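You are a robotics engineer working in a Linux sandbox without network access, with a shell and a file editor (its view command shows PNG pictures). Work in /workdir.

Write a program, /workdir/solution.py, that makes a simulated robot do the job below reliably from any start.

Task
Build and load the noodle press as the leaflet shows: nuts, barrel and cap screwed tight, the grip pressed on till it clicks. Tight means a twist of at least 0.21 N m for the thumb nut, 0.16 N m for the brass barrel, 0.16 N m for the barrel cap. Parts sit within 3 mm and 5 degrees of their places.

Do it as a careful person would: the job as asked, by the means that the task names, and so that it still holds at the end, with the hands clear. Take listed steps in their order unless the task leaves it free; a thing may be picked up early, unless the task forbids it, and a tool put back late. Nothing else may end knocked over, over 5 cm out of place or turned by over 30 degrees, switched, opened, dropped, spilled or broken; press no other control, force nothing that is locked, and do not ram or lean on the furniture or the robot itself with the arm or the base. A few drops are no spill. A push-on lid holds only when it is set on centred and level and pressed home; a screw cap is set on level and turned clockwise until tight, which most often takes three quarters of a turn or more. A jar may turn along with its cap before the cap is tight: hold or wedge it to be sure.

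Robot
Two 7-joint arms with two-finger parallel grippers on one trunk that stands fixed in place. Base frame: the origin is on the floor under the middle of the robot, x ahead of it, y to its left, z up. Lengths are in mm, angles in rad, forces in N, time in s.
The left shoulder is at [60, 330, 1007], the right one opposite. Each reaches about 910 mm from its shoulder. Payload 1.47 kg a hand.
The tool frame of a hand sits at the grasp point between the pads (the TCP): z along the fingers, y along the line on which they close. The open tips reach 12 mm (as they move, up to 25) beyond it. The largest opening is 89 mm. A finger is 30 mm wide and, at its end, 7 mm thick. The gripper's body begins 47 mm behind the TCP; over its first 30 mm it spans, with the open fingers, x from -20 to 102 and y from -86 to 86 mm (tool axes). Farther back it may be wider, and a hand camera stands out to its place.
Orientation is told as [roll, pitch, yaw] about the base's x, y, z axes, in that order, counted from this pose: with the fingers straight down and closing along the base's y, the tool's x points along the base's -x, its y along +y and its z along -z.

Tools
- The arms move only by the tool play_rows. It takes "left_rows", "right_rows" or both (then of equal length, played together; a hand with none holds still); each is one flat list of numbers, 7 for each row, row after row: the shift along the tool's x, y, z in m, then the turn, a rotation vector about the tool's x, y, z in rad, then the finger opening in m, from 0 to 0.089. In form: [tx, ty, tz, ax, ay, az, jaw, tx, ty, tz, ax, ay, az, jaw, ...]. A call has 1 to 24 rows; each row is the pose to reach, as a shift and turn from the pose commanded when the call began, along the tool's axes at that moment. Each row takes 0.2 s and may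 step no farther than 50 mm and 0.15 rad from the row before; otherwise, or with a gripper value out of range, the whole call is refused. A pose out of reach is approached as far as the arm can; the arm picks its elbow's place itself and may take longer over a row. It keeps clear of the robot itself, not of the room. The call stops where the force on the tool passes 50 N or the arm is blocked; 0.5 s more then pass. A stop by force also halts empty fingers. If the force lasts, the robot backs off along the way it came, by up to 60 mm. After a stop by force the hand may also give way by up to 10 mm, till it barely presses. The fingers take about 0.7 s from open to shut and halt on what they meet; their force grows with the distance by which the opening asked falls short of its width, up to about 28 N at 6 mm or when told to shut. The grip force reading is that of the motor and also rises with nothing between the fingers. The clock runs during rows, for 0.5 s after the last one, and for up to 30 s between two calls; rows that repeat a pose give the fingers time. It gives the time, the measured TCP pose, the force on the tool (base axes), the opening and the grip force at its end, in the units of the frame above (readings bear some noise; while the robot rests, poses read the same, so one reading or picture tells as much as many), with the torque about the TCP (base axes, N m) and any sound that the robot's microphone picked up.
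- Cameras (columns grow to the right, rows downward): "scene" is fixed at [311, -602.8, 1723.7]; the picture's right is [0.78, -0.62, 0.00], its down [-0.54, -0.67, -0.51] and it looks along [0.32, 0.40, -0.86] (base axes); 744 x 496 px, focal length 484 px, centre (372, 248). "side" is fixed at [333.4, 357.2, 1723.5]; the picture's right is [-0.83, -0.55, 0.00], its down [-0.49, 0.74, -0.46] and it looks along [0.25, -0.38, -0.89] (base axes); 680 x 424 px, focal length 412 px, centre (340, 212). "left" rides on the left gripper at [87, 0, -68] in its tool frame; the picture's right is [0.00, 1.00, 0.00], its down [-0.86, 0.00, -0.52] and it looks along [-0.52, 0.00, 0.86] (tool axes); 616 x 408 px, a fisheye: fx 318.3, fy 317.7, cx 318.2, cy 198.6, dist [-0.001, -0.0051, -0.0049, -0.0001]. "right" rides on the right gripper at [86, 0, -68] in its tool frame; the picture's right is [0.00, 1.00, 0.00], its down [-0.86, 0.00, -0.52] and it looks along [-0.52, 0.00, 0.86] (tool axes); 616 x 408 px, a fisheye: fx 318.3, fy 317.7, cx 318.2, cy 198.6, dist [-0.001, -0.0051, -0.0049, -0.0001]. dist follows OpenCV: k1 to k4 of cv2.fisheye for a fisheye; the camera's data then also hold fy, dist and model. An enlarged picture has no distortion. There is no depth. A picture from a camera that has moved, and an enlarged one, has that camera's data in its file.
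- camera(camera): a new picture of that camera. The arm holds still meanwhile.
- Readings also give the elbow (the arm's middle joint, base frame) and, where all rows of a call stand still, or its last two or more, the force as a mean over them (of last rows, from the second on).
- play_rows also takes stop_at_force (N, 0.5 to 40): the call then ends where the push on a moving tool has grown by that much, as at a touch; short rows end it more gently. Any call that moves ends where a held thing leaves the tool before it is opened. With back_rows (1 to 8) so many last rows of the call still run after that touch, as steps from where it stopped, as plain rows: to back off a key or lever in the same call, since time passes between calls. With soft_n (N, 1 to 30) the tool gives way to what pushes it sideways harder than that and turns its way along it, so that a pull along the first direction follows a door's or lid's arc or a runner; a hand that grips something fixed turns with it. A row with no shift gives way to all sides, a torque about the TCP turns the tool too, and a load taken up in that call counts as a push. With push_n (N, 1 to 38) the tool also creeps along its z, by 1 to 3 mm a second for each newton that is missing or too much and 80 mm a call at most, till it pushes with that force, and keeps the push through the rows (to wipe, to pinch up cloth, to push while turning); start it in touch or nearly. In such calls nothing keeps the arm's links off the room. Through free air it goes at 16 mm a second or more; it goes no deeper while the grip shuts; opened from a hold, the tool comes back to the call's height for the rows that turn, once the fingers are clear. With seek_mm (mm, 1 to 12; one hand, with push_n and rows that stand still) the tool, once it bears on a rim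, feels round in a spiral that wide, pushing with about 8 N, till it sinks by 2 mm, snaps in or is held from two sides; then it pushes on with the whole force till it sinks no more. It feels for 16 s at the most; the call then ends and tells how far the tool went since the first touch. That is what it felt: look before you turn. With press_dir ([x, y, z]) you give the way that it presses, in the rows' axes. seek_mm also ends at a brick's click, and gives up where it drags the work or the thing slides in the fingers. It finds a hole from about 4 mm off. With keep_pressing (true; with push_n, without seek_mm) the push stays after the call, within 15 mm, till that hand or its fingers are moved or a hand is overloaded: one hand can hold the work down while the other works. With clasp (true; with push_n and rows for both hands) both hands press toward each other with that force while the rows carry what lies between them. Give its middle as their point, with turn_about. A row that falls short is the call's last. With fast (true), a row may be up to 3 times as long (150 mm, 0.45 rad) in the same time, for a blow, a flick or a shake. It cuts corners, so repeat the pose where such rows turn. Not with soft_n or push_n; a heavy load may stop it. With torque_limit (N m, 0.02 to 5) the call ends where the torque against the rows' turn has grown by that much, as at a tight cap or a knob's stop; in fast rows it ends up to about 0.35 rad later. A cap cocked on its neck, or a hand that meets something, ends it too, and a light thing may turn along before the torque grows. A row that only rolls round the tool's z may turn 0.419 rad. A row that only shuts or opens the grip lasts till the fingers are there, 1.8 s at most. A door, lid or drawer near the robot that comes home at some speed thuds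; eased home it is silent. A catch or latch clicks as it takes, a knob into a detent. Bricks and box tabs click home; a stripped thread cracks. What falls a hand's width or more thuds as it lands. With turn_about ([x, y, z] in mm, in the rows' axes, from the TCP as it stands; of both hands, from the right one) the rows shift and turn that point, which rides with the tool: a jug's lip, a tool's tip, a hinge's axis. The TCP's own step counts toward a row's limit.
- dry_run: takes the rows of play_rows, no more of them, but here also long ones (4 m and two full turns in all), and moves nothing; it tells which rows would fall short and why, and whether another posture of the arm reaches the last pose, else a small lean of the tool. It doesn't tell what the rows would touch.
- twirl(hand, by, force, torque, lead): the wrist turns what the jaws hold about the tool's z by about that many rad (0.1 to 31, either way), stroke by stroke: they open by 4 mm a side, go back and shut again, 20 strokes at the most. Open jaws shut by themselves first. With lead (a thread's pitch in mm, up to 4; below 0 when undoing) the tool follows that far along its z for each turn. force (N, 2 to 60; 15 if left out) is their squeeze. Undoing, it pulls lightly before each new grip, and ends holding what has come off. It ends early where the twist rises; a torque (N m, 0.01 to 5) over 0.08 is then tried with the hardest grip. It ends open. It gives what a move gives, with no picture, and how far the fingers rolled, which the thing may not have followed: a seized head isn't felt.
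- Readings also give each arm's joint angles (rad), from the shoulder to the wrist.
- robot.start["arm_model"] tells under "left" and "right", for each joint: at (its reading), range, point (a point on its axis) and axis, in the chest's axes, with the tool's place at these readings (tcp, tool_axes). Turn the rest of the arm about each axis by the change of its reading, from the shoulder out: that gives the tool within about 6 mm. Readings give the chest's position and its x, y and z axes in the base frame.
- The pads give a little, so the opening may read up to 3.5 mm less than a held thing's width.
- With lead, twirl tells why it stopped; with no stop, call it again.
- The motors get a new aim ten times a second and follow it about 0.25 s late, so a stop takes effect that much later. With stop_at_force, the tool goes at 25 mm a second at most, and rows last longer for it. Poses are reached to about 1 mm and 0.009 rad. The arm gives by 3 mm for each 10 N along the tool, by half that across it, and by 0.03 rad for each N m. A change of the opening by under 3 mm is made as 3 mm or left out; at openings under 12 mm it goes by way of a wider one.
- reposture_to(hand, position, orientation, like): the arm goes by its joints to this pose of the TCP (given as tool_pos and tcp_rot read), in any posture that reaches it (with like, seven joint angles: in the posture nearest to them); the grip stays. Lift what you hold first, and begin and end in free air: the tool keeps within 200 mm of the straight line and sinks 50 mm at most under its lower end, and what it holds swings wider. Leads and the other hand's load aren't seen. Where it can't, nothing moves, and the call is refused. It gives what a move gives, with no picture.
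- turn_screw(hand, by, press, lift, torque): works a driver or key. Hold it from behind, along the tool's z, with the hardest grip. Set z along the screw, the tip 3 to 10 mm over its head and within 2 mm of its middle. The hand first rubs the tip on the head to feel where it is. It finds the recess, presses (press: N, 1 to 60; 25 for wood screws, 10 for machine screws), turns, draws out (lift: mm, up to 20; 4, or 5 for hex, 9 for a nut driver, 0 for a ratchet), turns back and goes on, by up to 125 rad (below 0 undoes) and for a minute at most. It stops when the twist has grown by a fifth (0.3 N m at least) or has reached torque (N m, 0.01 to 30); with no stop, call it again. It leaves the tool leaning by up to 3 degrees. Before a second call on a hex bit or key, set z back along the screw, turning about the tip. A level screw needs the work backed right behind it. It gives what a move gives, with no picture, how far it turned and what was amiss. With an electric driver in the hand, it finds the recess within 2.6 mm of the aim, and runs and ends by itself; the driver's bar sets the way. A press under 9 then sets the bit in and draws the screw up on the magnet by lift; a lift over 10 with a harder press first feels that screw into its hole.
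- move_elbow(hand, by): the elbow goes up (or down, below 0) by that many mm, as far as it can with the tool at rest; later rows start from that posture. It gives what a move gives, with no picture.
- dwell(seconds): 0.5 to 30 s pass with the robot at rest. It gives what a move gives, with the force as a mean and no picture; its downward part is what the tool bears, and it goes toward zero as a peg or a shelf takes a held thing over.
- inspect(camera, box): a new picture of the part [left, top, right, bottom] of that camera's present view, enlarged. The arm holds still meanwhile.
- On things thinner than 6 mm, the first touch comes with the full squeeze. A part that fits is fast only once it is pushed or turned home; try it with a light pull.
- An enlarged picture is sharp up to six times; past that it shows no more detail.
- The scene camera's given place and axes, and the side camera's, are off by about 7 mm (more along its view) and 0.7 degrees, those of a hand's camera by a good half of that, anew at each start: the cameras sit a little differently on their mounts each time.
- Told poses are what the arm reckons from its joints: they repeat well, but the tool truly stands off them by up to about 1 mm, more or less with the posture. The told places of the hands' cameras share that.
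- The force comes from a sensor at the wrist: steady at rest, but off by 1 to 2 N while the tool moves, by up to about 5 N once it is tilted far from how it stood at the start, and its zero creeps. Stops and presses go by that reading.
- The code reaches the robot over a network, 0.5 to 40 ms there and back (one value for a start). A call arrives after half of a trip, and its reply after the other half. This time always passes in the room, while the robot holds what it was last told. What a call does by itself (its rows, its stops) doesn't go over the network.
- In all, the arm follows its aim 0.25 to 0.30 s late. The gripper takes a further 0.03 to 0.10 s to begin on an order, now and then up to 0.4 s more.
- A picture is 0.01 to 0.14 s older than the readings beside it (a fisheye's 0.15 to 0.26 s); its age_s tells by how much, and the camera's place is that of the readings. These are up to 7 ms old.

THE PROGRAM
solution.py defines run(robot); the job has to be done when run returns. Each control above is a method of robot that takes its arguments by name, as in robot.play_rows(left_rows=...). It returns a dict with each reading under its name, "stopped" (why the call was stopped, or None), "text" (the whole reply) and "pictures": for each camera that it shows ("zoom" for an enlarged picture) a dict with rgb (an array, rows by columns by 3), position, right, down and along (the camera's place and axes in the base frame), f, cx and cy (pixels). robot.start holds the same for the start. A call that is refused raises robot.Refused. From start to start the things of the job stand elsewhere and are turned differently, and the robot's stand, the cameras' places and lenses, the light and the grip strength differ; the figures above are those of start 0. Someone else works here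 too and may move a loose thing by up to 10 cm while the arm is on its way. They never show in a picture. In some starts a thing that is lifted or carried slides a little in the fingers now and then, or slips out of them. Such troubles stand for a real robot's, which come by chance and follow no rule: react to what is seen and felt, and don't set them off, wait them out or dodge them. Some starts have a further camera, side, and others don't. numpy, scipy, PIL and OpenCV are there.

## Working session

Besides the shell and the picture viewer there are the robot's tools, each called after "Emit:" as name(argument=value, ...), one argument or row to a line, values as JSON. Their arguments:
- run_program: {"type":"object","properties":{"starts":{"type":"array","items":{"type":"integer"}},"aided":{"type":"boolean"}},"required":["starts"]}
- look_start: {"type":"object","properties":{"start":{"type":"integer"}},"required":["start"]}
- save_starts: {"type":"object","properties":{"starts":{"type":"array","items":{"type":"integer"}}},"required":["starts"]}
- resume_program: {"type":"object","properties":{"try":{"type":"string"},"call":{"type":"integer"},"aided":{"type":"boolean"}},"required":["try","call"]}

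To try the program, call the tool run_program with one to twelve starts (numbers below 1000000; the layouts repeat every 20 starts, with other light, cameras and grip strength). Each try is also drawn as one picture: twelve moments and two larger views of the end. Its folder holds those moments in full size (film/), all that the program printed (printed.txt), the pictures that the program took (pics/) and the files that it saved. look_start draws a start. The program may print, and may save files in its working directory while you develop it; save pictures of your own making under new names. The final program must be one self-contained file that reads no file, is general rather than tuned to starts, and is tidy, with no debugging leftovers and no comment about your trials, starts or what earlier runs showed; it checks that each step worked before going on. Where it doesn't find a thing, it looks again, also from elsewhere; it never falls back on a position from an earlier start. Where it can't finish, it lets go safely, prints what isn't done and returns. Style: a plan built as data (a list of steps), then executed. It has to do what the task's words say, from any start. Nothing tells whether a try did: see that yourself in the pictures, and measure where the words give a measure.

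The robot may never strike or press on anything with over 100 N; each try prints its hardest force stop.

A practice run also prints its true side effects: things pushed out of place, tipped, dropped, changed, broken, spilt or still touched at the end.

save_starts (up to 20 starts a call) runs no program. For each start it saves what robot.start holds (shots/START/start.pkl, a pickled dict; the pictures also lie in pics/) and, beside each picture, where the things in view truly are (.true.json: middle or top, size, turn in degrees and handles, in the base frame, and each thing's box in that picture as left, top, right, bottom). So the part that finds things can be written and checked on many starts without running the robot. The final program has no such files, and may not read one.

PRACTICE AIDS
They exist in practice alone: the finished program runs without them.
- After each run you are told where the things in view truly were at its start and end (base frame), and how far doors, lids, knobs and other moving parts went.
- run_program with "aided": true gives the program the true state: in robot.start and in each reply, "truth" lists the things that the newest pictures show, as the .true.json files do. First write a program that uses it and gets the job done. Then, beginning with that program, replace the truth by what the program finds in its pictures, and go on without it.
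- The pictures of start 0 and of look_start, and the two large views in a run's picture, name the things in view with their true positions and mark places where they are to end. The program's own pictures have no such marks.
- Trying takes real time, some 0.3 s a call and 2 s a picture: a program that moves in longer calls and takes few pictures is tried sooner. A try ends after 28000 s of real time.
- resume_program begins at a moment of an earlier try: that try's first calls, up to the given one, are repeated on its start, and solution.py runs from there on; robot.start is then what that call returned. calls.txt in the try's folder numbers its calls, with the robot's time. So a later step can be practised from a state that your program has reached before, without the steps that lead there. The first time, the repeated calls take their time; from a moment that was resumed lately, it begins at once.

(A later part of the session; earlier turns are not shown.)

```bash
cd /workdir; cat src/a_geometry.py src/b_shapes.py src/c_table.py
```

```text
"""Builds and loads the noodle press in the order of its leaflet.

Lengths are in mm, angles in rad, forces in N and twists in N m; places are in the base frame.
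"""
import itertools
from collections import namedtuple
from contextlib import suppress
from dataclasses import dataclass, field, replace
from functools import cached_property, lru_cache, partial

import cv2
import numpy as np
from scipy import ndimage
from scipy.optimize import least_squares
from scipy.spatial import cKDTree
from scipy.spatial.transform import Rotation

# ---------------------------------------------------------------- geometry

UP = np.array([0.0, 0.0, 1.0])
THIRD = 2 * np.pi / 3
rad = np.radians


class Trouble(Exception):
    """Something did not work out; the step may be tried again."""


def unit(v):
    return v / (np.linalg.norm(v, axis=-1, keepdims=True) + 1e-12)


def wrap(angle, period=2 * np.pi):
    return (angle + period / 2) % period - period / 2


def turn(vector):
    return Rotation.from_rotvec(vector).as_matrix()


def turn_vector(matrix):
    return Rotation.from_matrix(matrix).as_rotvec()


def level(angle):
    """The horizontal unit vector with this bearing."""
    return np.array([np.cos(angle), np.sin(angle), 0.0])


def bearing(v):
    return np.arctan2(v[1], v[0])


def flat(v):
    return v * (1.0, 1.0, 0.0)


def span(v):
    """The horizontal length of a vector."""
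    return np.hypot(v[..., 0], v[..., 1])


@dataclass(frozen=True, eq=False)
class Pose:
    """A place and a set of axes (the columns of R)."""
    p: np.ndarray
    R: np.ndarray = field(default_factory=lambda: np.eye(3))

    def __matmul__(self, other):
        return Pose(self.p + self.R @ other.p, self.R @ other.R)

    def inverse(self):
        return Pose(-self.R.T @ self.p, self.R.T)

    def outer(self, points):
        return np.asarray(points, float) @ self.R.T + self.p

    def inner(self, points):
        return (points - self.p) @ self.R

    def shifted(self, shift):
        return Pose(self.p + shift, self.R)

    def raised(self, height):
        return self.shifted(UP * height)

    def turned(self, vector, pivot=None):
        pivot = self.p if pivot is None else pivot
        matrix = turn(vector)
        return Pose(pivot + matrix @ (self.p - pivot), matrix @ self.R)


# The ranges of log(red / green), log(green / blue) and log(green / the table's green).
COLOURS = {
    "table": ((-9, -0.2), (-0.4, 0.2), (-1.4, 9)),
    "red": ((0.55, 9), (-0.25, 0.25), (-9, 9)),
    "brown": ((0.1, 0.62), (-0.08, 0.46), (-9, 0.15)),
    "brass": ((-0.5, 0.7), (0.27, 9), (-9, 9)),
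    "dough": ((0.0, 0.45), (0.3, 9), (-0.6, 9)),
    "wood": ((0.0, 0.36), (0.1, 0.5), (-0.55, 9)),
    "white": ((-0.22, 0.15), (-0.15, 0.15), (-0.45, 9)),
    "steel": ((-0.24, 0.2), (-0.2, 0.12), (-0.65, 9)),
    "mirror": ((-0.24, 0.2), (-0.2, 0.12), (-0.65, 9)),
    "black": ((-0.33, 0.12), (-0.28, 0.1), (-9, -0.35)),
}


class Picture:
    """A camera picture with its projection."""

    def __init__(self, data):
        self.data = data
        self.rgb = data["rgb"]
        self.size = np.array(self.rgb.shape[1::-1])
        axes = np.column_stack([data["right"], data["down"], data["along"]])
        self.pose = Pose(np.array(data["position"], float), Rotation.from_matrix(axes).as_matrix())
        self.focal = np.array([data["f"], data.get("fy", data["f"])])
        self.centre = np.array([data["cx"], data["cy"]]) - 0.5
        self.tool = None
        self.gap = None
        self.close_up = False
        self._windows = {}

    def remount(self, error):
        """Corrects a hand camera's place by an error given in tool axes."""
        self.pose = self.tool @ error @ self.tool.inverse() @ self.pose

    def project(self, points):
        local = self.pose.inner(points)
        if self.data.get("model") == "fisheye":
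            radius = span(local) + 1e-9
            angle = np.arctan2(radius, local[..., 2])
            scale = angle * np.polyval([*self.data["dist"][::-1], 1], np.minimum(angle, 1.4) ** 2) / radius
        else:
            scale = 1 / np.maximum(local[..., 2], 1e-3)
        return self.centre + self.focal * local[..., :2] * scale[..., None]

    def shows(self, pixels, margin=3):
        return np.all((pixels >= margin) & (pixels <= self.size - 1 - margin), axis=-1)

    def scale(self, point):
        """Pixels to the mm at that point."""
        return self.focal[0] / np.linalg.norm(point - self.pose.p)

    def filtered(self, method, blur, pixels):
        """The values at some pixels of what a method makes of the picture; only the part needed is worked out."""
        ends = [(pixels[..., k].min(initial=9999), pixels[..., k].max(initial=0)) for k in (0, 1)]
        low, high = np.clip(np.transpose(ends), 0, self.size - 1)
        known = self._windows.get((method, blur))
        if not (known and np.all(known[0] <= low) and np.all(high <= known[1])):
            low, high = np.minimum(low, high) - 30, high + 30
            corner, end = np.maximum(low - 4 * blur, 0).astype(int), (high + 4 * blur).astype(int)
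            window = method(self.rgb[corner[1]:end[1], corner[0]:end[0]], blur)
            known = self._windows[method, blur] = low, high, corner, window
        return sample(known[3], pixels - known[2])

    @cached_property
    def smooth(self):
        return cv2.GaussianBlur(self.rgb, (0, 0), 1.0)

    @cached_property
    def table_green(self):
        r, g, _ = np.log(self.smooth[::4, ::4].reshape(-1, 3).T + 8.0)
        table = (r - g < -0.25) & (g > 3.8)
        return np.median(g[table] if table.mean() > 0.03 else g)

    def coloured(self, colour, pixels):
        """Which of the pixels have this colour; a close-up has no measure for brightness."""
        rgb = sample(self.smooth, pixels)
        r, g, b = np.moveaxis(np.log(rgb + 8.0), -1, 0)
        hues = [r - g, g - b] if self.close_up else [r - g, g - b, g - self.table_green]
        glare = (rgb[..., 0] > 235) & (rgb[..., 1] > 235) & (colour in ("brass", "steel", "white"))
        fits = np.all([(low <= hue) & (hue <= high) for hue, (low, high) in zip(hues, COLOURS[colour])], axis=0)
        return (fits | glare) & self.shows(pixels, 0)


def tones(rgb, blur):
    """A picture on a scale on which equal contrasts give equal steps."""
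    return cv2.GaussianBlur(100 * np.log(rgb.astype(np.float32) + 40), (0, 0), blur)


def edges(rgb, blur):
    """For each pixel, its edge strength (0 to 1) times the cosine and sine of twice the edge's angle."""
    shades, gain = tones(rgb, blur), 2.5 * np.hypot(blur, 1.0) / 8
    gx, gy = cv2.Sobel(shades, -1, 1, 0, scale=gain), cv2.Sobel(shades, -1, 0, 1, scale=gain)
    cosine, sine = (cv2.transform(image, np.full((1, 3), 1 / 3)) for image in (gx * gx - gy * gy, 2 * gx * gy))
    step = np.sqrt(cv2.magnitude(cosine, sine)) + 1e-6
    return cv2.merge([cosine, sine]) / (step * (step + 14))[..., None]


def sample(image, pixels):
    """The image's values at pixel places of any shape (..., 2); zero outside it."""
    places = np.clip(pixels.reshape(-1, 2), -9, 30000).astype(np.float32)
    count = len(places)
    places = np.pad(places, ((0, -count % 256 or 256), (0, 0))).reshape(-1, 256, 2)
    values = cv2.remap(image, places, None, cv2.INTER_LINEAR)
    return values.reshape(-1, *image.shape[2:])[:count].reshape(pixels.shape[:-1] + image.shape[2:])


def exposed_like(sharp, coarse):
    """The sharp picture with the exposure of the coarse one, which also fills in where the sharp one is washed out."""
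    sharp, coarse = sharp.astype(np.float32), coarse.astype(np.float32)
    usable = cv2.GaussianBlur((sharp.max(2) < 250).astype(np.float32), (0, 0), 2)[..., None]
    gain = (cv2.blur(coarse * usable, (91, 91)) + 1) / (cv2.blur(sharp * usable, (91, 91)) + 1)
    return np.clip(usable * sharp * gain + (1 - usable) * coarse, 0, 255)


# ---------------------------------------------------------------- shapes of the parts


class Turned:
    """A body of revolution about an upright axis.

    The profile runs anticlockwise through (radius, height); a third number weighs that corner's edge.
    """

    def __init__(self, colour, profile, at=(0, 0, 0), weight=1.0):
        self.colour, self.at, self.weight = colour, np.array(at, float), weight
        self.corners = np.array([corner[:2] for corner in profile], float)
        self.marks = np.array([corner[2] if len(corner) > 2 else 0.4 for corner in profile])
        self.sides = np.roll(self.corners, -1, axis=0) - self.corners
        self.normals = unit(self.sides[:, ::-1] * (1, -1))

    @staticmethod
    def _spin(radial, angles):
        radial = np.broadcast_to(radial, (len(angles), 2))
        return np.c_[radial[:, 0] * np.cos(angles), radial[:, 0] * np.sin(angles), radial[:, 1]]

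    def outline(self, eye, spacing):
        """Points on the edges that face the eye, with their tangents, outward normals and weights."""
        eye, found = eye - self.at, []
        for index, (corner, side, normal) in enumerate(zip(self.corners, self.sides, self.normals)):
            before = self.normals[index - 1]
            if corner[0] > 0:
                count = max(int(2 * np.pi * corner[0] / spacing), 10)
                angles = (np.arange(count) + 0.37 * index) * 2 * np.pi / count
                points = self._spin(corner, angles)
                faces = [np.sum(self._spin(n, angles) * (eye - points), axis=1) > 0 for n in (before, normal)]
                weights = np.where(faces[0] & faces[1], self.marks[index], 1.0) * (faces[0] | faces[1])
                found.append(np.c_[points + self.at, self._spin((1, 0), angles + np.pi / 2),
                                   self._spin(unit(before + normal), angles),
                                   weights * 2 * np.pi * corner[0] / count])
            if normal[0] > 0.05:
                reach = (corner[0] - normal[1] * (eye[2] - corner[1]) / normal[0]) / (span(eye) + 1e-9)
                count = max(int(np.linalg.norm(side) / spacing), 1)
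                shares = (np.arange(count)[:, None] + 0.5) / count
                for sign in (-1, 1) if abs(reach) < 1 else ():
                    angles = np.full(count, bearing(eye) + sign * np.arccos(reach))
                    found.append(np.c_[self._spin(corner + shares * side, angles) + self.at,
                                       self._spin(unit(side), angles), self._spin(normal, angles),
                                       np.full(count, np.linalg.norm(side) / count)])
        return np.vstack(found) * ([1] * 9 + [self.weight])

    def surface(self, spacing):
        """Points spread evenly over the surface, with their normals."""
        areas = np.linalg.norm(self.sides, axis=1) * 2 * np.pi * (self.corners[:, 0] + self.sides[:, 0] / 2)
        steps = np.arange(0.5, areas.sum() / spacing ** 2)
        places = np.interp(steps * spacing ** 2, np.r_[0, np.cumsum(areas)], np.arange(len(areas) + 1))
        index = np.minimum(places.astype(int), len(areas) - 1)
        profile = self.corners[index] + (places - index)[:, None] * self.sides[index]
        return np.c_[self._spin(profile, steps * 2.4) + self.at, self._spin(self.normals[index], steps * 2.4)]

    def hides(self, points, eye):
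        """Which points this body hides from the eye."""
        start, ray = (points - self.at)[:, None], (eye - points)[:, None]
        rise = np.where(abs(self.sides[:, 1]) < 0.01, 0.01, self.sides[:, 1])
        share0, share1 = (start[..., 2] - self.corners[:, 1]) / rise, ray[..., 2] / rise
        radius0, radius1 = self.corners[:, 0] + share0 * self.sides[:, 0], share1 * self.sides[:, 0]
        a = span(ray) ** 2 - radius1 ** 2 + 1e-9
        b = np.sum(start[..., :2] * ray[..., :2], axis=-1) - radius0 * radius1
        root = b * b - a * (span(start) ** 2 - radius0 ** 2)
        hidden = np.zeros(len(points), bool)
        for sign in (-1, 1):
            way = (-b + sign * np.sqrt(abs(root))) / a
            share = share0 + way * share1
            hidden |= np.any((root > 0) & (way > 0) & (way < 1) & (share >= 0) & (share <= 1), axis=1)
        return hidden


class Block:
    """A box between two corners, turned about the upright."""

    def __init__(self, colour, low, high, yaw=0.0, weight=1.0):
        self.colour, self.weight, self.axes = colour, weight, turn(UP * yaw)
        self.middle, self.half = np.add(low, high) / 2, np.subtract(high, low) / 2

    def outline(self, eye, spacing):
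        eye, found = eye @ self.axes - self.middle, []
        for (along, one, two), a, b in itertools.product(((0, 1, 2), (1, 2, 0), (2, 0, 1)), (-1, 1), (-1, 1)):
            faces = int(a * eye[one] > self.half[one]) + int(b * eye[two] > self.half[two])
            count = max(int(2 * self.half[along] / spacing), 1)
            tangent, corner = np.eye(3)[along], a * np.eye(3)[one] + b * np.eye(3)[two]
            points = self.middle + self.half * (corner + np.outer((2 * np.arange(count) + 1) / count - 1, tangent))
            weight = (0.0, 1.0, 0.3)[faces] * self.weight * 2 * self.half[along] / count
            found.append(np.c_[points @ self.axes.T,
                               np.tile([*self.axes @ tangent, *self.axes @ unit(corner), weight], (count, 1))])
        return np.vstack(found)

    def surface(self, spacing):
        grid = [np.linspace(-1, 1, int(np.ceil(2 * half / spacing)) + 1) for half in self.half]
        grid = np.stack(np.meshgrid(*grid), axis=-1).reshape(-1, 3)
        grid = grid[abs(grid).max(1) == 1]
        return np.c_[(self.middle + grid * self.half) @ self.axes.T, unit(np.trunc(grid)) @ self.axes.T]

    def hides(self, points, eye):
        start, ray = points @ self.axes - self.middle, (eye - points) @ self.axes + 1e-9
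        near, far = np.sort([(-self.half - start) / ray, (self.half - start) / ray], axis=0)
        return np.maximum(near.max(1), 0) < np.minimum(far.min(1), 1)


STUD_CIRCLE, STUD_HEIGHT = 72.0, 118.0
STUDS = np.array([STUD_CIRCLE * level(k * THIRD) for k in range(3)])
STUD_TIP = [(0, 104), (4, 104, 0.1), (4, 116.3), (2.8, 118), (0, 118)]
RACK_TOP = 10.0
PEGS = [Pose(np.array([x, 0, RACK_TOP])) for x in (-50, 0, 50)]

SHAPES = {
    "base": [Turned("red", [(0, 0), (90, 0), (92, 2), (92, 12.5), (89.2, 16), (38.9, 16), (38.9, 18), (35.8, 18),
                            (34.8, 16), (0, 16)], weight=0.6)]
    + [Turned("mirror", [(0, 16), (4, 16, 0), (4, 104, 0), (0, 104)], at, 0.5) for at in STUDS]
    + [Turned("steel", STUD_TIP, at, 3) for at in STUDS],
    "tip": [Turned("steel", STUD_TIP)],
    "cup": [Turned("white", [(0, 0), (31, 0), (40.6, 31), (38.9, 31.2), (29.3, 3, 0.2), (0, 3)])],
    "leg": [Turned("mirror", [(4.5, 1.5, 1), (5.8, 0), (8.5, 0), (9, 0.8), (9, 74.2, 0), (4.5, 73.5, 0)], weight=0.3),
            Turned("mirror", [(4.5, 73.5, 1), (9, 74.2, 1), (8.5, 75), (5.8, 75)])],
    "rack": [Block("wood", (-75, -25, 0), (75, 25, RACK_TOP))]
    + [Turned("wood", [(0, 0), (3.8, 0), (3.8, 18), (0, 18)], peg.p, 0.1) for peg in PEGS],
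    "yoke": [Turned("red", [(16.2, 0), (31.8, 0), (32.8, 1), (32.8, 13), (20.5, 13, 0), (20.5, 12.8, 0.2), (16.2, 12.8)]),
             Turned("brass", [(20.5, 13), (23.9, 13, 1), (23.9, 19.3), (23.2, 20), (21.5, 20), (20.5, 19)])]
    + [Turned("red", [(4.6, 0), (12.4, 0), (12.4, 13), (6.3, 13), (4.6, 11.3, 1)], at) for at in STUDS]
    + [Block("red", (30, -8.1, 2.3), (64, 8.1, 11), k * THIRD) for k in range(3)],
    "nut": [Turned("black", [(4.3, 1.3, 1), (5.8, 0), (8.6, 0, 0.7), (8.8, 5), (13.9, 5), (14.9, 6), (14.9, 15), (13.9, 16),
                             (4.3, 16, 1)])],
    "die": [Turned("mirror", [(0, 0), (18.7, 0), (19.9, 1.2), (19.9, 14.9, 0), (0, 14.9)], weight=0.5),
            Turned("mirror", [(0, 14.9), (19.9, 14.9, 1), (18.7, 16, 0.6), (0, 16)])],
    "barrel": [Turned("brass", [(24.3, 0, 0.7), (27.3, 0), (27.8, 0.6), (27.8, 8.1), (28.4, 8.8, 0.1), (28.4, 19.2),
                                (24.3, 20.4), (24.3, 66.9), (23.2, 67.1, 0.1), (23.2, 74.3), (22.5, 75, 0.7),
                                (21.3, 75), (20.3, 74, 0.7), (20.3, 8), (24.3, 7, 0.2)])],
    "dough": [Turned("dough", [(0, 0), (15, 0), (18.5, 4), (18.5, 30.7, 0.2), (14.9, 34.7), (0, 34.7)])],
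    "plunger": [Turned("white", [(0, 0), (18, 0), (19.9, 2), (19.9, 15.3, 0.2), (18.9, 16, 0.2), (0, 16)]),
                Turned("mirror", [(0, 16), (5.5, 16, 1), (5.5, 74.7), (4, 75, 0.2), (4, 85.5), (2.9, 87), (0, 87)],
                       weight=2)],
    "cap": [Turned("brass", [(23.6, 1.4), (25, 0), (28, 0), (28, 10), (28, 14.7), (26.9, 16), (7.7, 16, 1),
                             (6.1, 14.5, 1.5), (6.1, 11.5, 1.5), (7.7, 10, 1), (23.6, 10, 0.2)])],
    "grip": [Turned("brown", [(0, 12), (4.3, 12, 0), (4.3, 0, 1), (14, 0), (14, 13), (22, 15), (22, 25, 0.1), (14, 31, 0),
                              (0, 31)])],
}


@dataclass(eq=False)
class Thing:
    """A part, and where it is believed to be. Its pose has its origin in the middle of its underside."""
    kind: str
    pose: Pose
    score: float = 0.0

    @property
    def solids(self):
        return SHAPES[self.kind]

    @property
    def points(self):
        return self.pose.outer(SKINS[self.kind])

    @property
    def middle(self):
        return self.pose.outer(UP * HEIGHT[self.kind] / 2)

    @property
    def axis(self):
        return self.pose.R[:, 2]

    @property
    def tilt(self):
        return np.arctan2(span(self.axis), self.axis[2])

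    @property
    def bottom(self):
        return self.pose.p[2] + (FINE_SKINS[self.kind] @ self.pose.R[2]).min()

    def at(self, pose):
        return replace(self, pose=pose)

    def shifted(self, shift):
        return self.at(self.pose.shifted(shift))

    def hides(self, points, eye):
        return np.any([solid.hides(self.pose.inner(points), self.pose.inner(eye)) for solid in self.solids], axis=0)


def skin(kind, spacing):
    return np.vstack([solid.surface(spacing)[:, :3] for solid in SHAPES[kind]])


SKINS = {kind: skin(kind, 13 if kind == "base" else 7) for kind in SHAPES}
FINE_SKINS = {kind: skin(kind, 1.5) for kind in SHAPES}
HEIGHT = {kind: points[:, 2].max() for kind, points in FINE_SKINS.items()}
RADIUS = {kind: span(points).max() for kind, points in SKINS.items()}


# ---------------------------------------------------------------- the table

TABLE_HEIGHT = 740.0
LEAFLET_LEAN = rad(17)


def table_pixels(rgb):
    """Where a picture has the table's blue-green."""
    r, g, b = np.moveaxis(cv2.GaussianBlur(rgb.astype(np.float32), (0, 0), 1.0) + 8, -1, 0)
    return (g > 1.22 * r) & (b > 1.22 * r) & (b < 1.5 * g) & (g > 35)


class Table:
    """The table top and the leaflet on it, from a picture of a fixed camera."""
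    CELL = 5.0

    def __init__(self, picture):
        self.z = TABLE_HEIGHT
        xs, ys = np.meshgrid(np.arange(-500, 1400, self.CELL), np.arange(-1400, 1400, self.CELL), indexing="ij")
        places = np.dstack([xs, ys, np.full(xs.shape, self.z)])
        pixels = picture.project(places)
        seen = ndimage.binary_erosion(picture.shows(pixels), iterations=3)
        top = ndimage.binary_opening(sample(table_pixels(picture.rgb).astype(np.float32), pixels) > 0.5, iterations=2)
        labels, count = ndimage.label(top)
        if not count:
            raise Trouble("the table is not in view")
        top = labels == 1 + np.argmax(np.bincount(labels.ravel())[1:])
        self.outline = cv2.convexHull(places[top][:, :2].astype(np.float32))
        inside = places[top]
        rim = places[seen & top & ~ndimage.binary_erosion(ndimage.binary_fill_holes(top))]
        self.inward, self.front = self._front_edge(inside, rim)
        self.along = np.cross(UP, self.inward)
        self.ends = np.percentile(inside @ self.along, [0.05, 99.95])
        self.leaflet = self._leaflet(rim)

    @staticmethod
    def _front_edge(inside, rim):
        """The straight edge that faces the robot: its normal into the table, and its distance."""
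        best = (-1, None, None)
        for angle in bearing(inside.mean(0)) + rad(np.arange(-50, 50, 0.5)):
            depth = rim @ level(angle)
            front = np.percentile(depth, 2)
            best = max(best, (np.sum(abs(depth - front) < 7), angle, front), key=lambda b: b[0])
        return level(best[1]), best[2]

    def _leaflet(self, rim):
        """The leaflet's foot as a pose: x points into it, y along it."""
        depth = rim @ self.inward - self.front
        rim = rim[(depth > 300) & (depth < 600)]
        best = (0, 0.0, None)
        for angle in bearing(self.inward) + rad(np.arange(-20, 20.1, 1.0)) if len(rim) else ():
            depth = rim @ level(angle)
            near = abs(depth[:, None] - depth) < 6
            line = near[np.argmax(near.sum(1))]
            best = max(best, (line.sum(), angle, rim[line]), key=lambda b: b[0])
        if best[0] * self.CELL < 150:
            return None
        axes = turn(UP * best[1])
        return Pose(axes @ np.percentile(best[2] @ axes, [10, 90], axis=0).mean(0), axes)

    def margin(self, point):
        """How far inside the seen table top a point lies."""
        return cv2.pointPolygonTest(self.outline, (float(point[0]), float(point[1])), True)

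    def place(self, depth, aside):
        """The points of the top at these distances behind the front edge and along it."""
        return np.multiply.outer(self.front + depth, self.inward) + np.multiply.outer(aside, self.along) + UP * self.z

    def leaflet_distance(self, points):
        if self.leaflet is None:
            return np.full(len(points), np.inf)
        x, y, z = self.leaflet.inner(points).T
        return np.max([z * np.sin(LEAFLET_LEAN) - x * np.cos(LEAFLET_LEAN), abs(y) - 250, z - 300], axis=0)
```

```bash
cd /workdir; cat src/d_arm.py src/h_plan.py
```

```text
# ---------------------------------------------------------------- arms

OPEN = 89.0
PALM = 47.0
WRIST_BACK, WRIST_ASIDE = 247.0, 76.0
UPPER_ARM, FOREARM, FOREARM_KINK = 297.7, 351.2, 0.222
STRETCH = 642.0
SWING = rad(150)
FINGERS_DOWN = np.diag([-1.0, 1.0, -1.0])

Posture = namedtuple("Posture", "wrist elbow bend")


def fingertip(gap):
    """How far the fingertips stand beyond the TCP at this opening."""
    return np.sqrt(55.0 ** 2 - (gap / 2 - 8.9) ** 2) - 30.0


def hand_axes(heading, tilt=0.0):
    """Tool axes with the camera toward the heading and the fingers tilted from straight down toward it."""
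    return turn(UP * heading) @ turn([0, -tilt, 0]) @ np.diag([1.0, -1.0, -1.0])


def heading_of(R):
    return bearing(R[:, 1]) + np.pi / 2


def tilt_of(R):
    return np.arctan2(R[2, 0], -R[2, 2])


def hand_boxes(gap):
    """The hand as boxes (low corner, high corner) in tool axes; the last two are the camera and its bracket."""
    side, tip = gap / 2, fingertip(gap)
    finger = [((-15.5, side, tip - 39), (15.5, side + 7.5, tip)),
              ((-8, side + 7, tip - 39), (8, side + 14, tip - 8)),
              ((-14, side + 2, tip - 53), (14, side + 17, tip - 39)),
              ((-14, 14, -PALM), (14, side + 34, tip - 53)),
              ((-7, 50, -75), (7, 55 + 0.7 * side, -33 - 0.25 * side))]
    other = [((a[0], -b[1], a[2]), (b[0], -a[1], b[2])) for a, b in finger]
    body = [((-22, -52, -80), (32, 52, -PALM)), ((-38, -51, -150), (38, 51, -80)),
            ((-57, -28, -121), (-32, 28, -78)), ((36, -6, -127), (85, 6, -88)), ((74, -14, -99), (110, 14, -62))]
    return np.array(finger + other + body, float)


def hand_corners(pose, gap):
    return pose.outer(hand_boxes(gap)[:, list(itertools.product((0, 1), repeat=3)), np.arange(3)])


class Link:
    """The line to the robot, with its newest readings."""

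    def __init__(self, robot):
        self.robot = robot
        self.readings = robot.start

    def call(self, name, **arguments):
        try:
            reply = getattr(self.robot, name)(**arguments)
        except self.robot.Refused as refusal:
            raise Trouble(f"{name} was refused: {refusal}") from None
        if "time_s" in reply and "left_tool_pos" in reply:
            self.readings = reply
        trace_call(self, name, arguments, reply)  # DEBUG
        return reply

    def zoom(self, camera, lens, points, aspect=1.0):
        """An enlarged picture of the part of a camera's view that holds the points."""
        pixels = lens.project(points)
        if not lens.shows(pixels).any():
            raise Trouble(f"the place is out of the {camera} camera's view")
        low, high = np.maximum(pixels.min(0), 0), np.minimum(pixels.max(0), lens.size)
        half = np.array([aspect, 1.0]) * max(*((high - low) / (aspect, 1.0)), lens.size[0] / 6 / aspect) / 2
        half = np.minimum(half, lens.size / 2)
        middle = np.clip((low + high) / 2, half, lens.size - half)
        box = [int(round(v)) for v in (*(middle - half), *(middle + half))]
        return Picture(self.call("inspect", camera=camera, box=box)["pictures"]["zoom"])

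    def view(self, camera):
        return Picture(self.call("camera", camera=camera)["pictures"][camera])

    def mosaic(self, camera, points, times=3):
        """A fixed camera's view, enlarged tile by tile wherever it shows some of the points."""
        whole = self.view(camera)
        rgb = cv2.resize(whole.rgb, None, fx=times, fy=times, interpolation=cv2.INTER_CUBIC)
        large = Picture({**whole.data, "rgb": rgb, **{key: whole.data[key] * times for key in ("f", "cx", "cy")}})
        pixels = whole.project(points)
        for cell in np.unique((pixels[whole.shows(pixels)] * times // whole.size).astype(int), axis=0):
            (left, top), (right, bottom) = cell * whole.size // times, -(-(cell + 1) * whole.size // times)
            box = [int(v) for v in (left, top, right, bottom)]
            tile = Picture(self.call("inspect", camera=camera, box=box)["pictures"]["zoom"])
            grid = np.dstack(np.meshgrid(np.arange(left * times, right * times), np.arange(top * times, bottom * times)))
            source = np.clip((grid - large.centre) / large.focal * tile.focal + tile.centre, 0, tile.size - 1)
            coarse = rgb[top * times:bottom * times, left * times:right * times]
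            coarse[:] = exposed_like(sample(tile.rgb, source), coarse)
        return large


class Arm:
    """One arm with its gripper and its camera."""

    def __init__(self, link, side):
        self.link, self.side = link, side
        start = link.robot.start
        model = start["arm_model"][side]
        self.shoulder = np.array(start["chest position"]) + np.array(model["point"][0]) @ np.array(start["chest axes"])
        self.roll_sign = np.sign(model["axis"][6][2])
        self.lens = Picture(start["pictures"][side])
        self.mount = self.pose.inverse() @ self.lens.pose
        self.mount_error = None
        self.jaw = self.gap
        self.held = None
        self.hold = None
        self.parked = False

    def reading(self, name):
        return np.array(self.link.readings[f"{self.side}_{name}"], float)

    @property
    def pose(self):
        axes = Rotation.from_euler("xyz", self.reading("tcp_rot")).as_matrix() @ FINGERS_DOWN
        return Pose(self.reading("tool_pos"), axes)

    @property
    def gap(self):
        return float(self.reading("finger_gap"))

    @property
    def force(self):
        return self.reading("ft_force")

    def twist(self, point):
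        """The torque on the tool about the vertical through a point."""
        return self.reading("torque")[2] + np.cross(self.pose.p - point, self.force)[2] / 1000

    def azimuth(self, point):
        return bearing(point - self.shoulder)

    @lru_cache(maxsize=64)
    def posture(self, pose):
        """The wrist, the elbow and the wrist's bend at this pose in the plain posture, with the elbow on top."""
        along = pose.R[:, 2]
        back = pose.p - WRIST_BACK * along
        outward = forearm = flat(back - self.shoulder)
        for _ in range(2):
            offset = unit(forearm - (forearm @ along) * along)
            sign = np.sign(offset @ outward)
            wrist = back - WRIST_ASIDE * sign * offset
            length = np.linalg.norm(wrist - self.shoulder)
            line = (wrist - self.shoulder) / length
            over = unit(UP - line[2] * line)
            reach = (length ** 2 + UPPER_ARM ** 2 - FOREARM ** 2) / (2 * length)
            rise = np.sqrt(max(UPPER_ARM ** 2 - reach ** 2, 0))
            dip = np.arcsin(rise / FOREARM) + FOREARM_KINK
            forearm = np.cos(dip) * line - np.sin(dip) * over
        return Posture(wrist, self.shoulder + reach * line + rise * over, sign * np.arccos(forearm @ along))

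    def contorted(self):
        """Whether the arm has drifted far from its plain posture."""
        drift = np.linalg.norm(self.reading("elbow") - self.posture(self.pose).elbow)
        return drift > 170 or max(abs(self.reading("joint angles")[[0, 2, 4]])) > 2.0

    def lift_elbow(self):
        """Brings an elbow that has sunk back on top, so that the forearm is where the planning takes it to be."""
        sunk = self.posture(self.pose).elbow[2] - self.reading("elbow")[2]
        if sunk > 15:
            with suppress(Trouble):
                self.link.call("move_elbow", hand=self.side, by=float(sunk))

    def slack(self, pose):
        """How much farther the arm could stretch at this pose."""
        return STRETCH - np.linalg.norm(self.posture(pose).wrist - self.shoulder)

    def swing(self, pose):
        """The hand's heading, counted from the way the arm points."""
        return wrap(heading_of(pose.R) - self.azimuth(pose.p - WRIST_BACK * pose.R[:, 2]))

    def reaches(self, pose):
        swing = SWING if abs(tilt_of(pose.R)) < rad(12) else rad(115)
        return self.slack(pose) > 0 and span(self.posture(pose).wrist - self.shoulder) > 190 and abs(self.swing(pose)) < swing

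    def polar(self, pose, present=False):
        """A pose as azimuth, radius, height, heading counted from the azimuth, and tilt."""
        azimuth = self.azimuth(pose.p)
        near = self.roll_sign * self.reading("joint angles")[6] if present else self.swing(pose)
        heading = near + wrap(heading_of(pose.R) - azimuth - near)
        return np.array([azimuth, span(pose.p - self.shoulder), pose.p[2], heading, tilt_of(pose.R)])

    def from_polar(self, polar):
        """The inverse of polar(), drawn in toward the shoulder as far as the reach demands."""
        azimuth, radius, height, heading, tilt = polar
        pose = Pose(flat(self.shoulder) + radius * level(azimuth) + UP * height, hand_axes(azimuth + heading, tilt))
        for _ in range(3):
            pose = pose.shifted(min(self.slack(pose) + 2, 0) * level(azimuth))
        return pose

    def play(self, poses, jaw=None, **options):
        """Plays tool poses as rows; gives the reply of the last call."""
        self.jaw = self.jaw if jaw is None else float(np.clip(jaw, 0, OPEN))
        self.parked = False
        for first in range(0, len(poses), 24):
            chunk, origin, rows = poses[first:first + 24], self.pose.inverse(), []
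            for pose in chunk:
                step = origin @ pose
                rows += [*(step.p / 1000), *turn_vector(step.R), self.jaw / 1000]
            reply = self.link.call("play_rows", **{f"{self.side}_rows": [round(float(v), 7) for v in rows]}, **options)
            if reply["stopped"]:
                break
        return reply

    def follow(self, way, speed=200.0, jaw=None, still=0, **options):
        """Moves along the poses of a way, easing in and out, and then stands still for some rows."""
        way, sweep_of_row = [self.pose, *way], 0.35 if options.get("fast") else 0.14
        cost = [max(np.linalg.norm(b.p - a.p) / (0.2 * speed), np.linalg.norm(turn_vector(a.R.T @ b.R)) / sweep_of_row, 1e-6)
                for a, b in zip(way, way[1:])]
        marks = np.r_[0, np.cumsum(cost)]
        ramp = [0.25, 0.6] if speed > 60 else []
        steps = ramp + [1.0] * max(int(np.ceil(marks[-1] - 2 * sum(ramp))), 0 if ramp else 1) + ramp[::-1]
        poses = []
        for at in np.interp(np.cumsum(steps) / sum(steps) * marks[-1], marks, np.arange(len(way))):
            index = min(int(at), len(way) - 2)
            a, b, share = way[index], way[index + 1], at - index
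            poses.append(Pose(a.p + share * (b.p - a.p), a.R @ turn(share * turn_vector(a.R.T @ b.R))))
        return self.play(poses + poses[-1:] * still, jaw, **options)

    def go(self, *way, speed=200.0, jaw=None, **options):
        """Moves through free air and makes sure that the hand got there."""
        for poses in (way, way[-1:]):
            stopped = self.follow(poses, speed, jaw, still=2, **options)["stopped"]
            miss = way[-1].inverse() @ self.pose
            miss = max(np.linalg.norm(miss.p), 150 * np.linalg.norm(turn_vector(miss.R)))
            if miss < 5 and not stopped:
                return
            note("  missed", (way[-1].inverse() @ self.pose).p, turn_vector((way[-1].inverse() @ self.pose).R), stopped, self.force)  # DEBUG
            if stopped or miss > 25:
                break
        raise Trouble(f"the {self.side} arm did not arrive: {stopped or 'it fell short'}")

    def go_exactly(self, pose):
        """Comes down to a pose in a wary move and short ones that take out its miss."""
        self.go(pose.raised(4), speed=25, stop_at_force=5)
        self.go(pose.raised(2), speed=25)
        if span(self.pose.p - pose.p) > 0.3:
            self.go(pose, speed=25)

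    def rest(self, rows=2, jaw=None):
        return self.play([self.pose] * rows, jaw)

    def camera_at(self, pose):
        """The hand camera's projection with the tool at this pose."""
        self.lens.pose = pose @ (self.mount_error or Pose(np.zeros(3))) @ self.mount
        return self.lens

    def look(self, points=None, margin=0.0):
        """A picture from the hand camera; with points, an enlarged one of them and a margin round them."""
        tool = self.pose
        if points is None:
            picture = self.link.view(self.side)
        else:
            lens = self.camera_at(tool)
            spread = margin * np.vstack([lens.pose.R.T[:2], -lens.pose.R.T[:2]])
            picture = self.link.zoom(self.side, lens, np.reshape(points[:, None] + spread, (-1, 3)))
        picture.tool, picture.gap = Pose(picture.pose.p - tool.R @ self.mount.p, tool.R), self.gap
        picture.close_up = points is not None
        if self.mount_error:
            picture.remount(self.mount_error)
        return picture

    def lowest(self, pose, gap):
        """The height of the lowest point of the hand and its load."""
        return min([hand_corners(pose, gap)[..., 2].min(), *(thing.bottom for thing in self.carried(pose))])

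    def carried(self, pose=None):
        """What the hand holds, as a list, with the tool where it is or at another pose."""
        return [self.held.at((pose or self.pose) @ self.hold)] if self.held else []


# ---------------------------------------------------------------- choosing grasps


@dataclass(frozen=True)
class Hold:
    """How a part is taken."""
    width: float            # between the pads
    low: float              # the height on the part down to which the fingertips go
    floor: float            # the height on the part that a tilted finger's corner stays above
    waist: float            # the height on the part at which it is held when it is not upright
    tilt: float             # the most tilt, in degrees, with which it is brought to the press
    high: float = np.inf    # the height on the part that the fingertips go down to at any tilt
    aside: float = 0.0      # how far off the middle of the pads it is held
    jaw: float = 0.0        # the opening asked for; soft things are only just touched


HOLDS = {
    "cup": Hold(81.2, 17, 10, 24, 35),
    "leg": Hold(18.0, 55, 40, 38, 40),
    "yoke": Hold(65.6, 2, 2, 7, 20, high=8.5, aside=9.5),
    "nut": Hold(29.8, 4, 2, 11, 30),
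    "die": Hold(39.8, 9.5, 9.5, 11, 10, high=11.5),
    "barrel": Hold(48.6, 45, 25, 45, 30),
    "dough": Hold(37.0, 20, 12, 21, 35, jaw=34.5),
    "plunger": Hold(11.0, 55, 42, 42, 40),
    "cap": Hold(56.0, 8, 3, 11, 20),
    "grip": Hold(44.0, 10, 3, 20, 20),
}
TILTS = range(0, 66, 5)
SPARE = 9.0
HOVER = 100.0


@dataclass(frozen=True)
class Transfer:
    """A way to bring a thing to a goal: the arm, the tool's pose at the pick, and the thing's pose at the end."""
    cost: float
    arm: Arm
    pick: Pose
    goal: Pose


def open_gap(kind):
    return min(HOLDS[kind].width + 2 * SPARE, OPEN)


def grasp_pose(thing, heading, tilt):
    """The tool's pose for holding a thing."""
    hold, R = HOLDS[thing.kind], hand_axes(heading, tilt)
    if not upright(thing):
        waist = thing.pose.outer(UP * (hold.waist if lying(thing) else HEIGHT[thing.kind] - hold.waist))
        inward = R @ (15.5, 0, -min(0.6 * hold.waist, 16))
        corner = waist - inward * min((waist[2] - thing.bottom - 2.7) / inward[2], 1)
        return Pose(corner - R @ (-15.5, 0, fingertip(hold.width)), R)
    aside = -min(16 * np.sin(tilt), 8.0)
    if hold.aside:
        aside = -hold.aside * np.sign(np.cos(3 * (heading - bearing(thing.pose.R[:, 0]))))
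    aside = min(aside, (hold.high - 2) / max(np.sin(tilt), 0.01) - 15.5)
    height = np.clip(hold.floor + (15.5 + aside) * np.sin(tilt), hold.low, hold.high)
    return Pose(thing.pose.outer(UP * height) - R @ (aside, 0, fingertip(hold.width)), R)


def headings(thing, arm):
    """The headings with which a thing can be taken."""
    if lying(thing):
        return bearing(thing.axis) + np.array([np.pi, 0])
    if thing.kind == "yoke":
        return bearing(thing.pose.R[:, 0]) + np.arange(6) * np.pi / 3
    return arm.azimuth(thing.middle) + rad(np.arange(-140, 141, 10))


def pose_cost(scene, arm, pose, gap, points, rise):
    """How awkward it is to come straight down to a pose from so far above it; infinite if it can't be done."""
    if not (arm.reaches(pose) and arm.reaches(pose.raised(rise))):
        return np.inf
    points = points[points[:, 2] > hand_corners(pose, gap)[..., 2].min() - 2]
    space = min(scene.clearance(arm, pose.raised(height), gap, points) for height in (0, 30, 65))
    if space < 2.5:
        return np.inf
    return (0.2 * max(18 - space, 0) ** 2 + 2 * abs(arm.swing(pose)) + 0.5 * max(15 - arm.slack(pose), 0)
            + 60 * max(0.4 - arm.posture(pose).bend, 0))


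def picks(scene, thing, arm, tilt, points):
    """The costs and tool poses with which an arm can take a thing at this tilt, the best first."""
    poses = [grasp_pose(thing, heading, tilt) for heading in headings(thing, arm)]
    costs = [pose_cost(scene, arm, pose, open_gap(thing.kind), points, 60) for pose in poses]
    return [(costs[index] + np.degrees(tilt), poses[index]) for index in np.argsort(costs) if costs[index] < np.inf]


def pick_cost(scene, arms, thing, obstacles):
    """How awkward the best way to take a thing is."""
    points = cloud(obstacles)
    return min((cost for arm in arms for tilt in TILTS for cost, _ in picks(scene, thing, arm, rad(tilt), points)),
               default=np.inf)


def best_transfer(scene, arms, thing, goals, tilts, rise=60.0):
    """The least awkward way to bring a thing to one of the goals, or None."""
    best, points = Transfer(np.inf, None, None, None), cloud(scene.without(thing))
    for tilt, arm in itertools.product(tilts, arms):
        options = picks(scene, thing, arm, rad(tilt), points) if tilt < best.cost else []
        for cost, pick in options[:6 if turnable(thing) else 1]:
            for goal in goals:
                place = goal @ thing.pose.inverse() @ pick
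                if place.R[2, 2] < -0.3 and cost < best.cost:
                    total = cost + pose_cost(scene, arm, place, min(HOLDS[thing.kind].width + 10, OPEN), points, rise)
                    best = min(best, Transfer(total, arm, pick, goal), key=lambda transfer: transfer.cost)
    return best if best.arm else None


def spins(pose, step, pivot=None):
    """A pose turned about the vertical by all multiples of so many degrees."""
    return [pose.turned(UP * rad(yaw), pivot) for yaw in range(0, 360, step)]


def turned_goals(thing, pose):
    """A goal with all the turns about the vertical that leave the thing's fit the same."""
    return spins(pose, 120 if thing.kind == "yoke" else 10)


def free_places(scene, thing, arms, count=12):
    """Places on the table where a thing can wait, roomy and within easy reach of the arms; the best first."""
    table = scene.table
    places = table.place(*np.meshgrid(np.arange(RADIUS[thing.kind] + 40, 340, 15), np.arange(*table.ends, 15)))
    places = np.array([place for place in places.reshape(-1, 3) if table.margin(place) > RADIUS[thing.kind] + 30])
    room = cKDTree(flat(cloud(scene.without(thing)))).query(flat(places))[0] - RADIUS[thing.kind]
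    costs = np.where(room > 22, 2 * np.maximum(70 - room, 0), np.inf) + np.maximum(210 - span(places - scene.base.middle), 0)
    for arm in arms:
        distance = span(places - arm.shoulder)
        costs += np.maximum(distance - 660, 0) + 0.1 * abs(distance - 500)
    chosen = []
    while len(chosen) < count and costs.min() < np.inf:
        chosen.append(places[np.argmin(costs)])
        costs[span(places - chosen[-1]) < 40] = np.inf
    return chosen


def righting_transfer(scene, arms, thing):
    """A way to tip a thing up, on to its foot if one roll of the forearm goes that far; or None."""
    if upright(thing):
        return None
    angle = max(thing.tilt - rad(rest) for rest in RESTS[thing.kind] if thing.tilt - rad(rest) < rad(113))
    options, points = [], cloud(scene.without(thing))
    for arm in arms:
        starts = [(cost, pick) for tilt in TILTS if rad(tilt + 45) > min(angle, rad(109))
                  for cost, pick in picks(scene, thing, arm, rad(tilt), points)
                  if cost < tilt + 35 and pick.R[:, 0] @ flat(thing.axis) < 0.01 and abs(arm.swing(pick)) > rad(35)]
        places = free_places(scene, thing, [arm]) if starts else []
        for (cost, pick), place, swing in itertools.product(starts[:4], places, range(40, 111, 23)):
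            yaw = arm.azimuth(place) + np.sign(arm.swing(pick)) * rad(swing) - heading_of(pick.R)
            goal = resting(thing.kind, place, turn(UP * yaw) @ turn(-angle * pick.R[:, 1]) @ thing.pose.R).pose
            end = goal @ thing.pose.inverse() @ pick
            options.append(Transfer(cost + pose_cost(scene, arm, end, open_gap(thing.kind), points, 60), arm, pick, goal))
    return min((option for option in options if option.cost < np.inf), key=lambda option: option.cost, default=None)


def staging_transfer(scene, arms, thing, onward=None):
    """A way to bring a thing to a free place, one from which onward() finds a way on; or None."""
    options, present, points = [], thing.pose, cloud(scene.without(thing))
    builder = min(arms, key=lambda arm: span(scene.base.middle - arm.shoulder))
    for arm in [arm for arm in arms if any(picks(scene, thing, arm, rad(tilt), points) for tilt in TILTS)]:
        enough = len(options) + 4
        for place in free_places(scene, thing, [arm, builder]):
            pose = resting(thing.kind, place, thing.pose.R).pose
            across = arm.azimuth(place) - bearing(thing.axis) + rad([100, -100])
            choices = [[pose.turned(UP * yaw, place)] for yaw in across] if lying(thing) else [spins(pose, 15)]
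            for goals in choices:
                first = best_transfer(scene, [arm], thing, goals, TILTS) if len(options) < enough else None
                if first:
                    thing.pose = first.goal
                    second = onward() if onward else first
                    thing.pose = present
                    options += [replace(first, cost=first.cost + second.cost)] if second else []
    return min(options, key=lambda transfer: transfer.cost, default=None)
```

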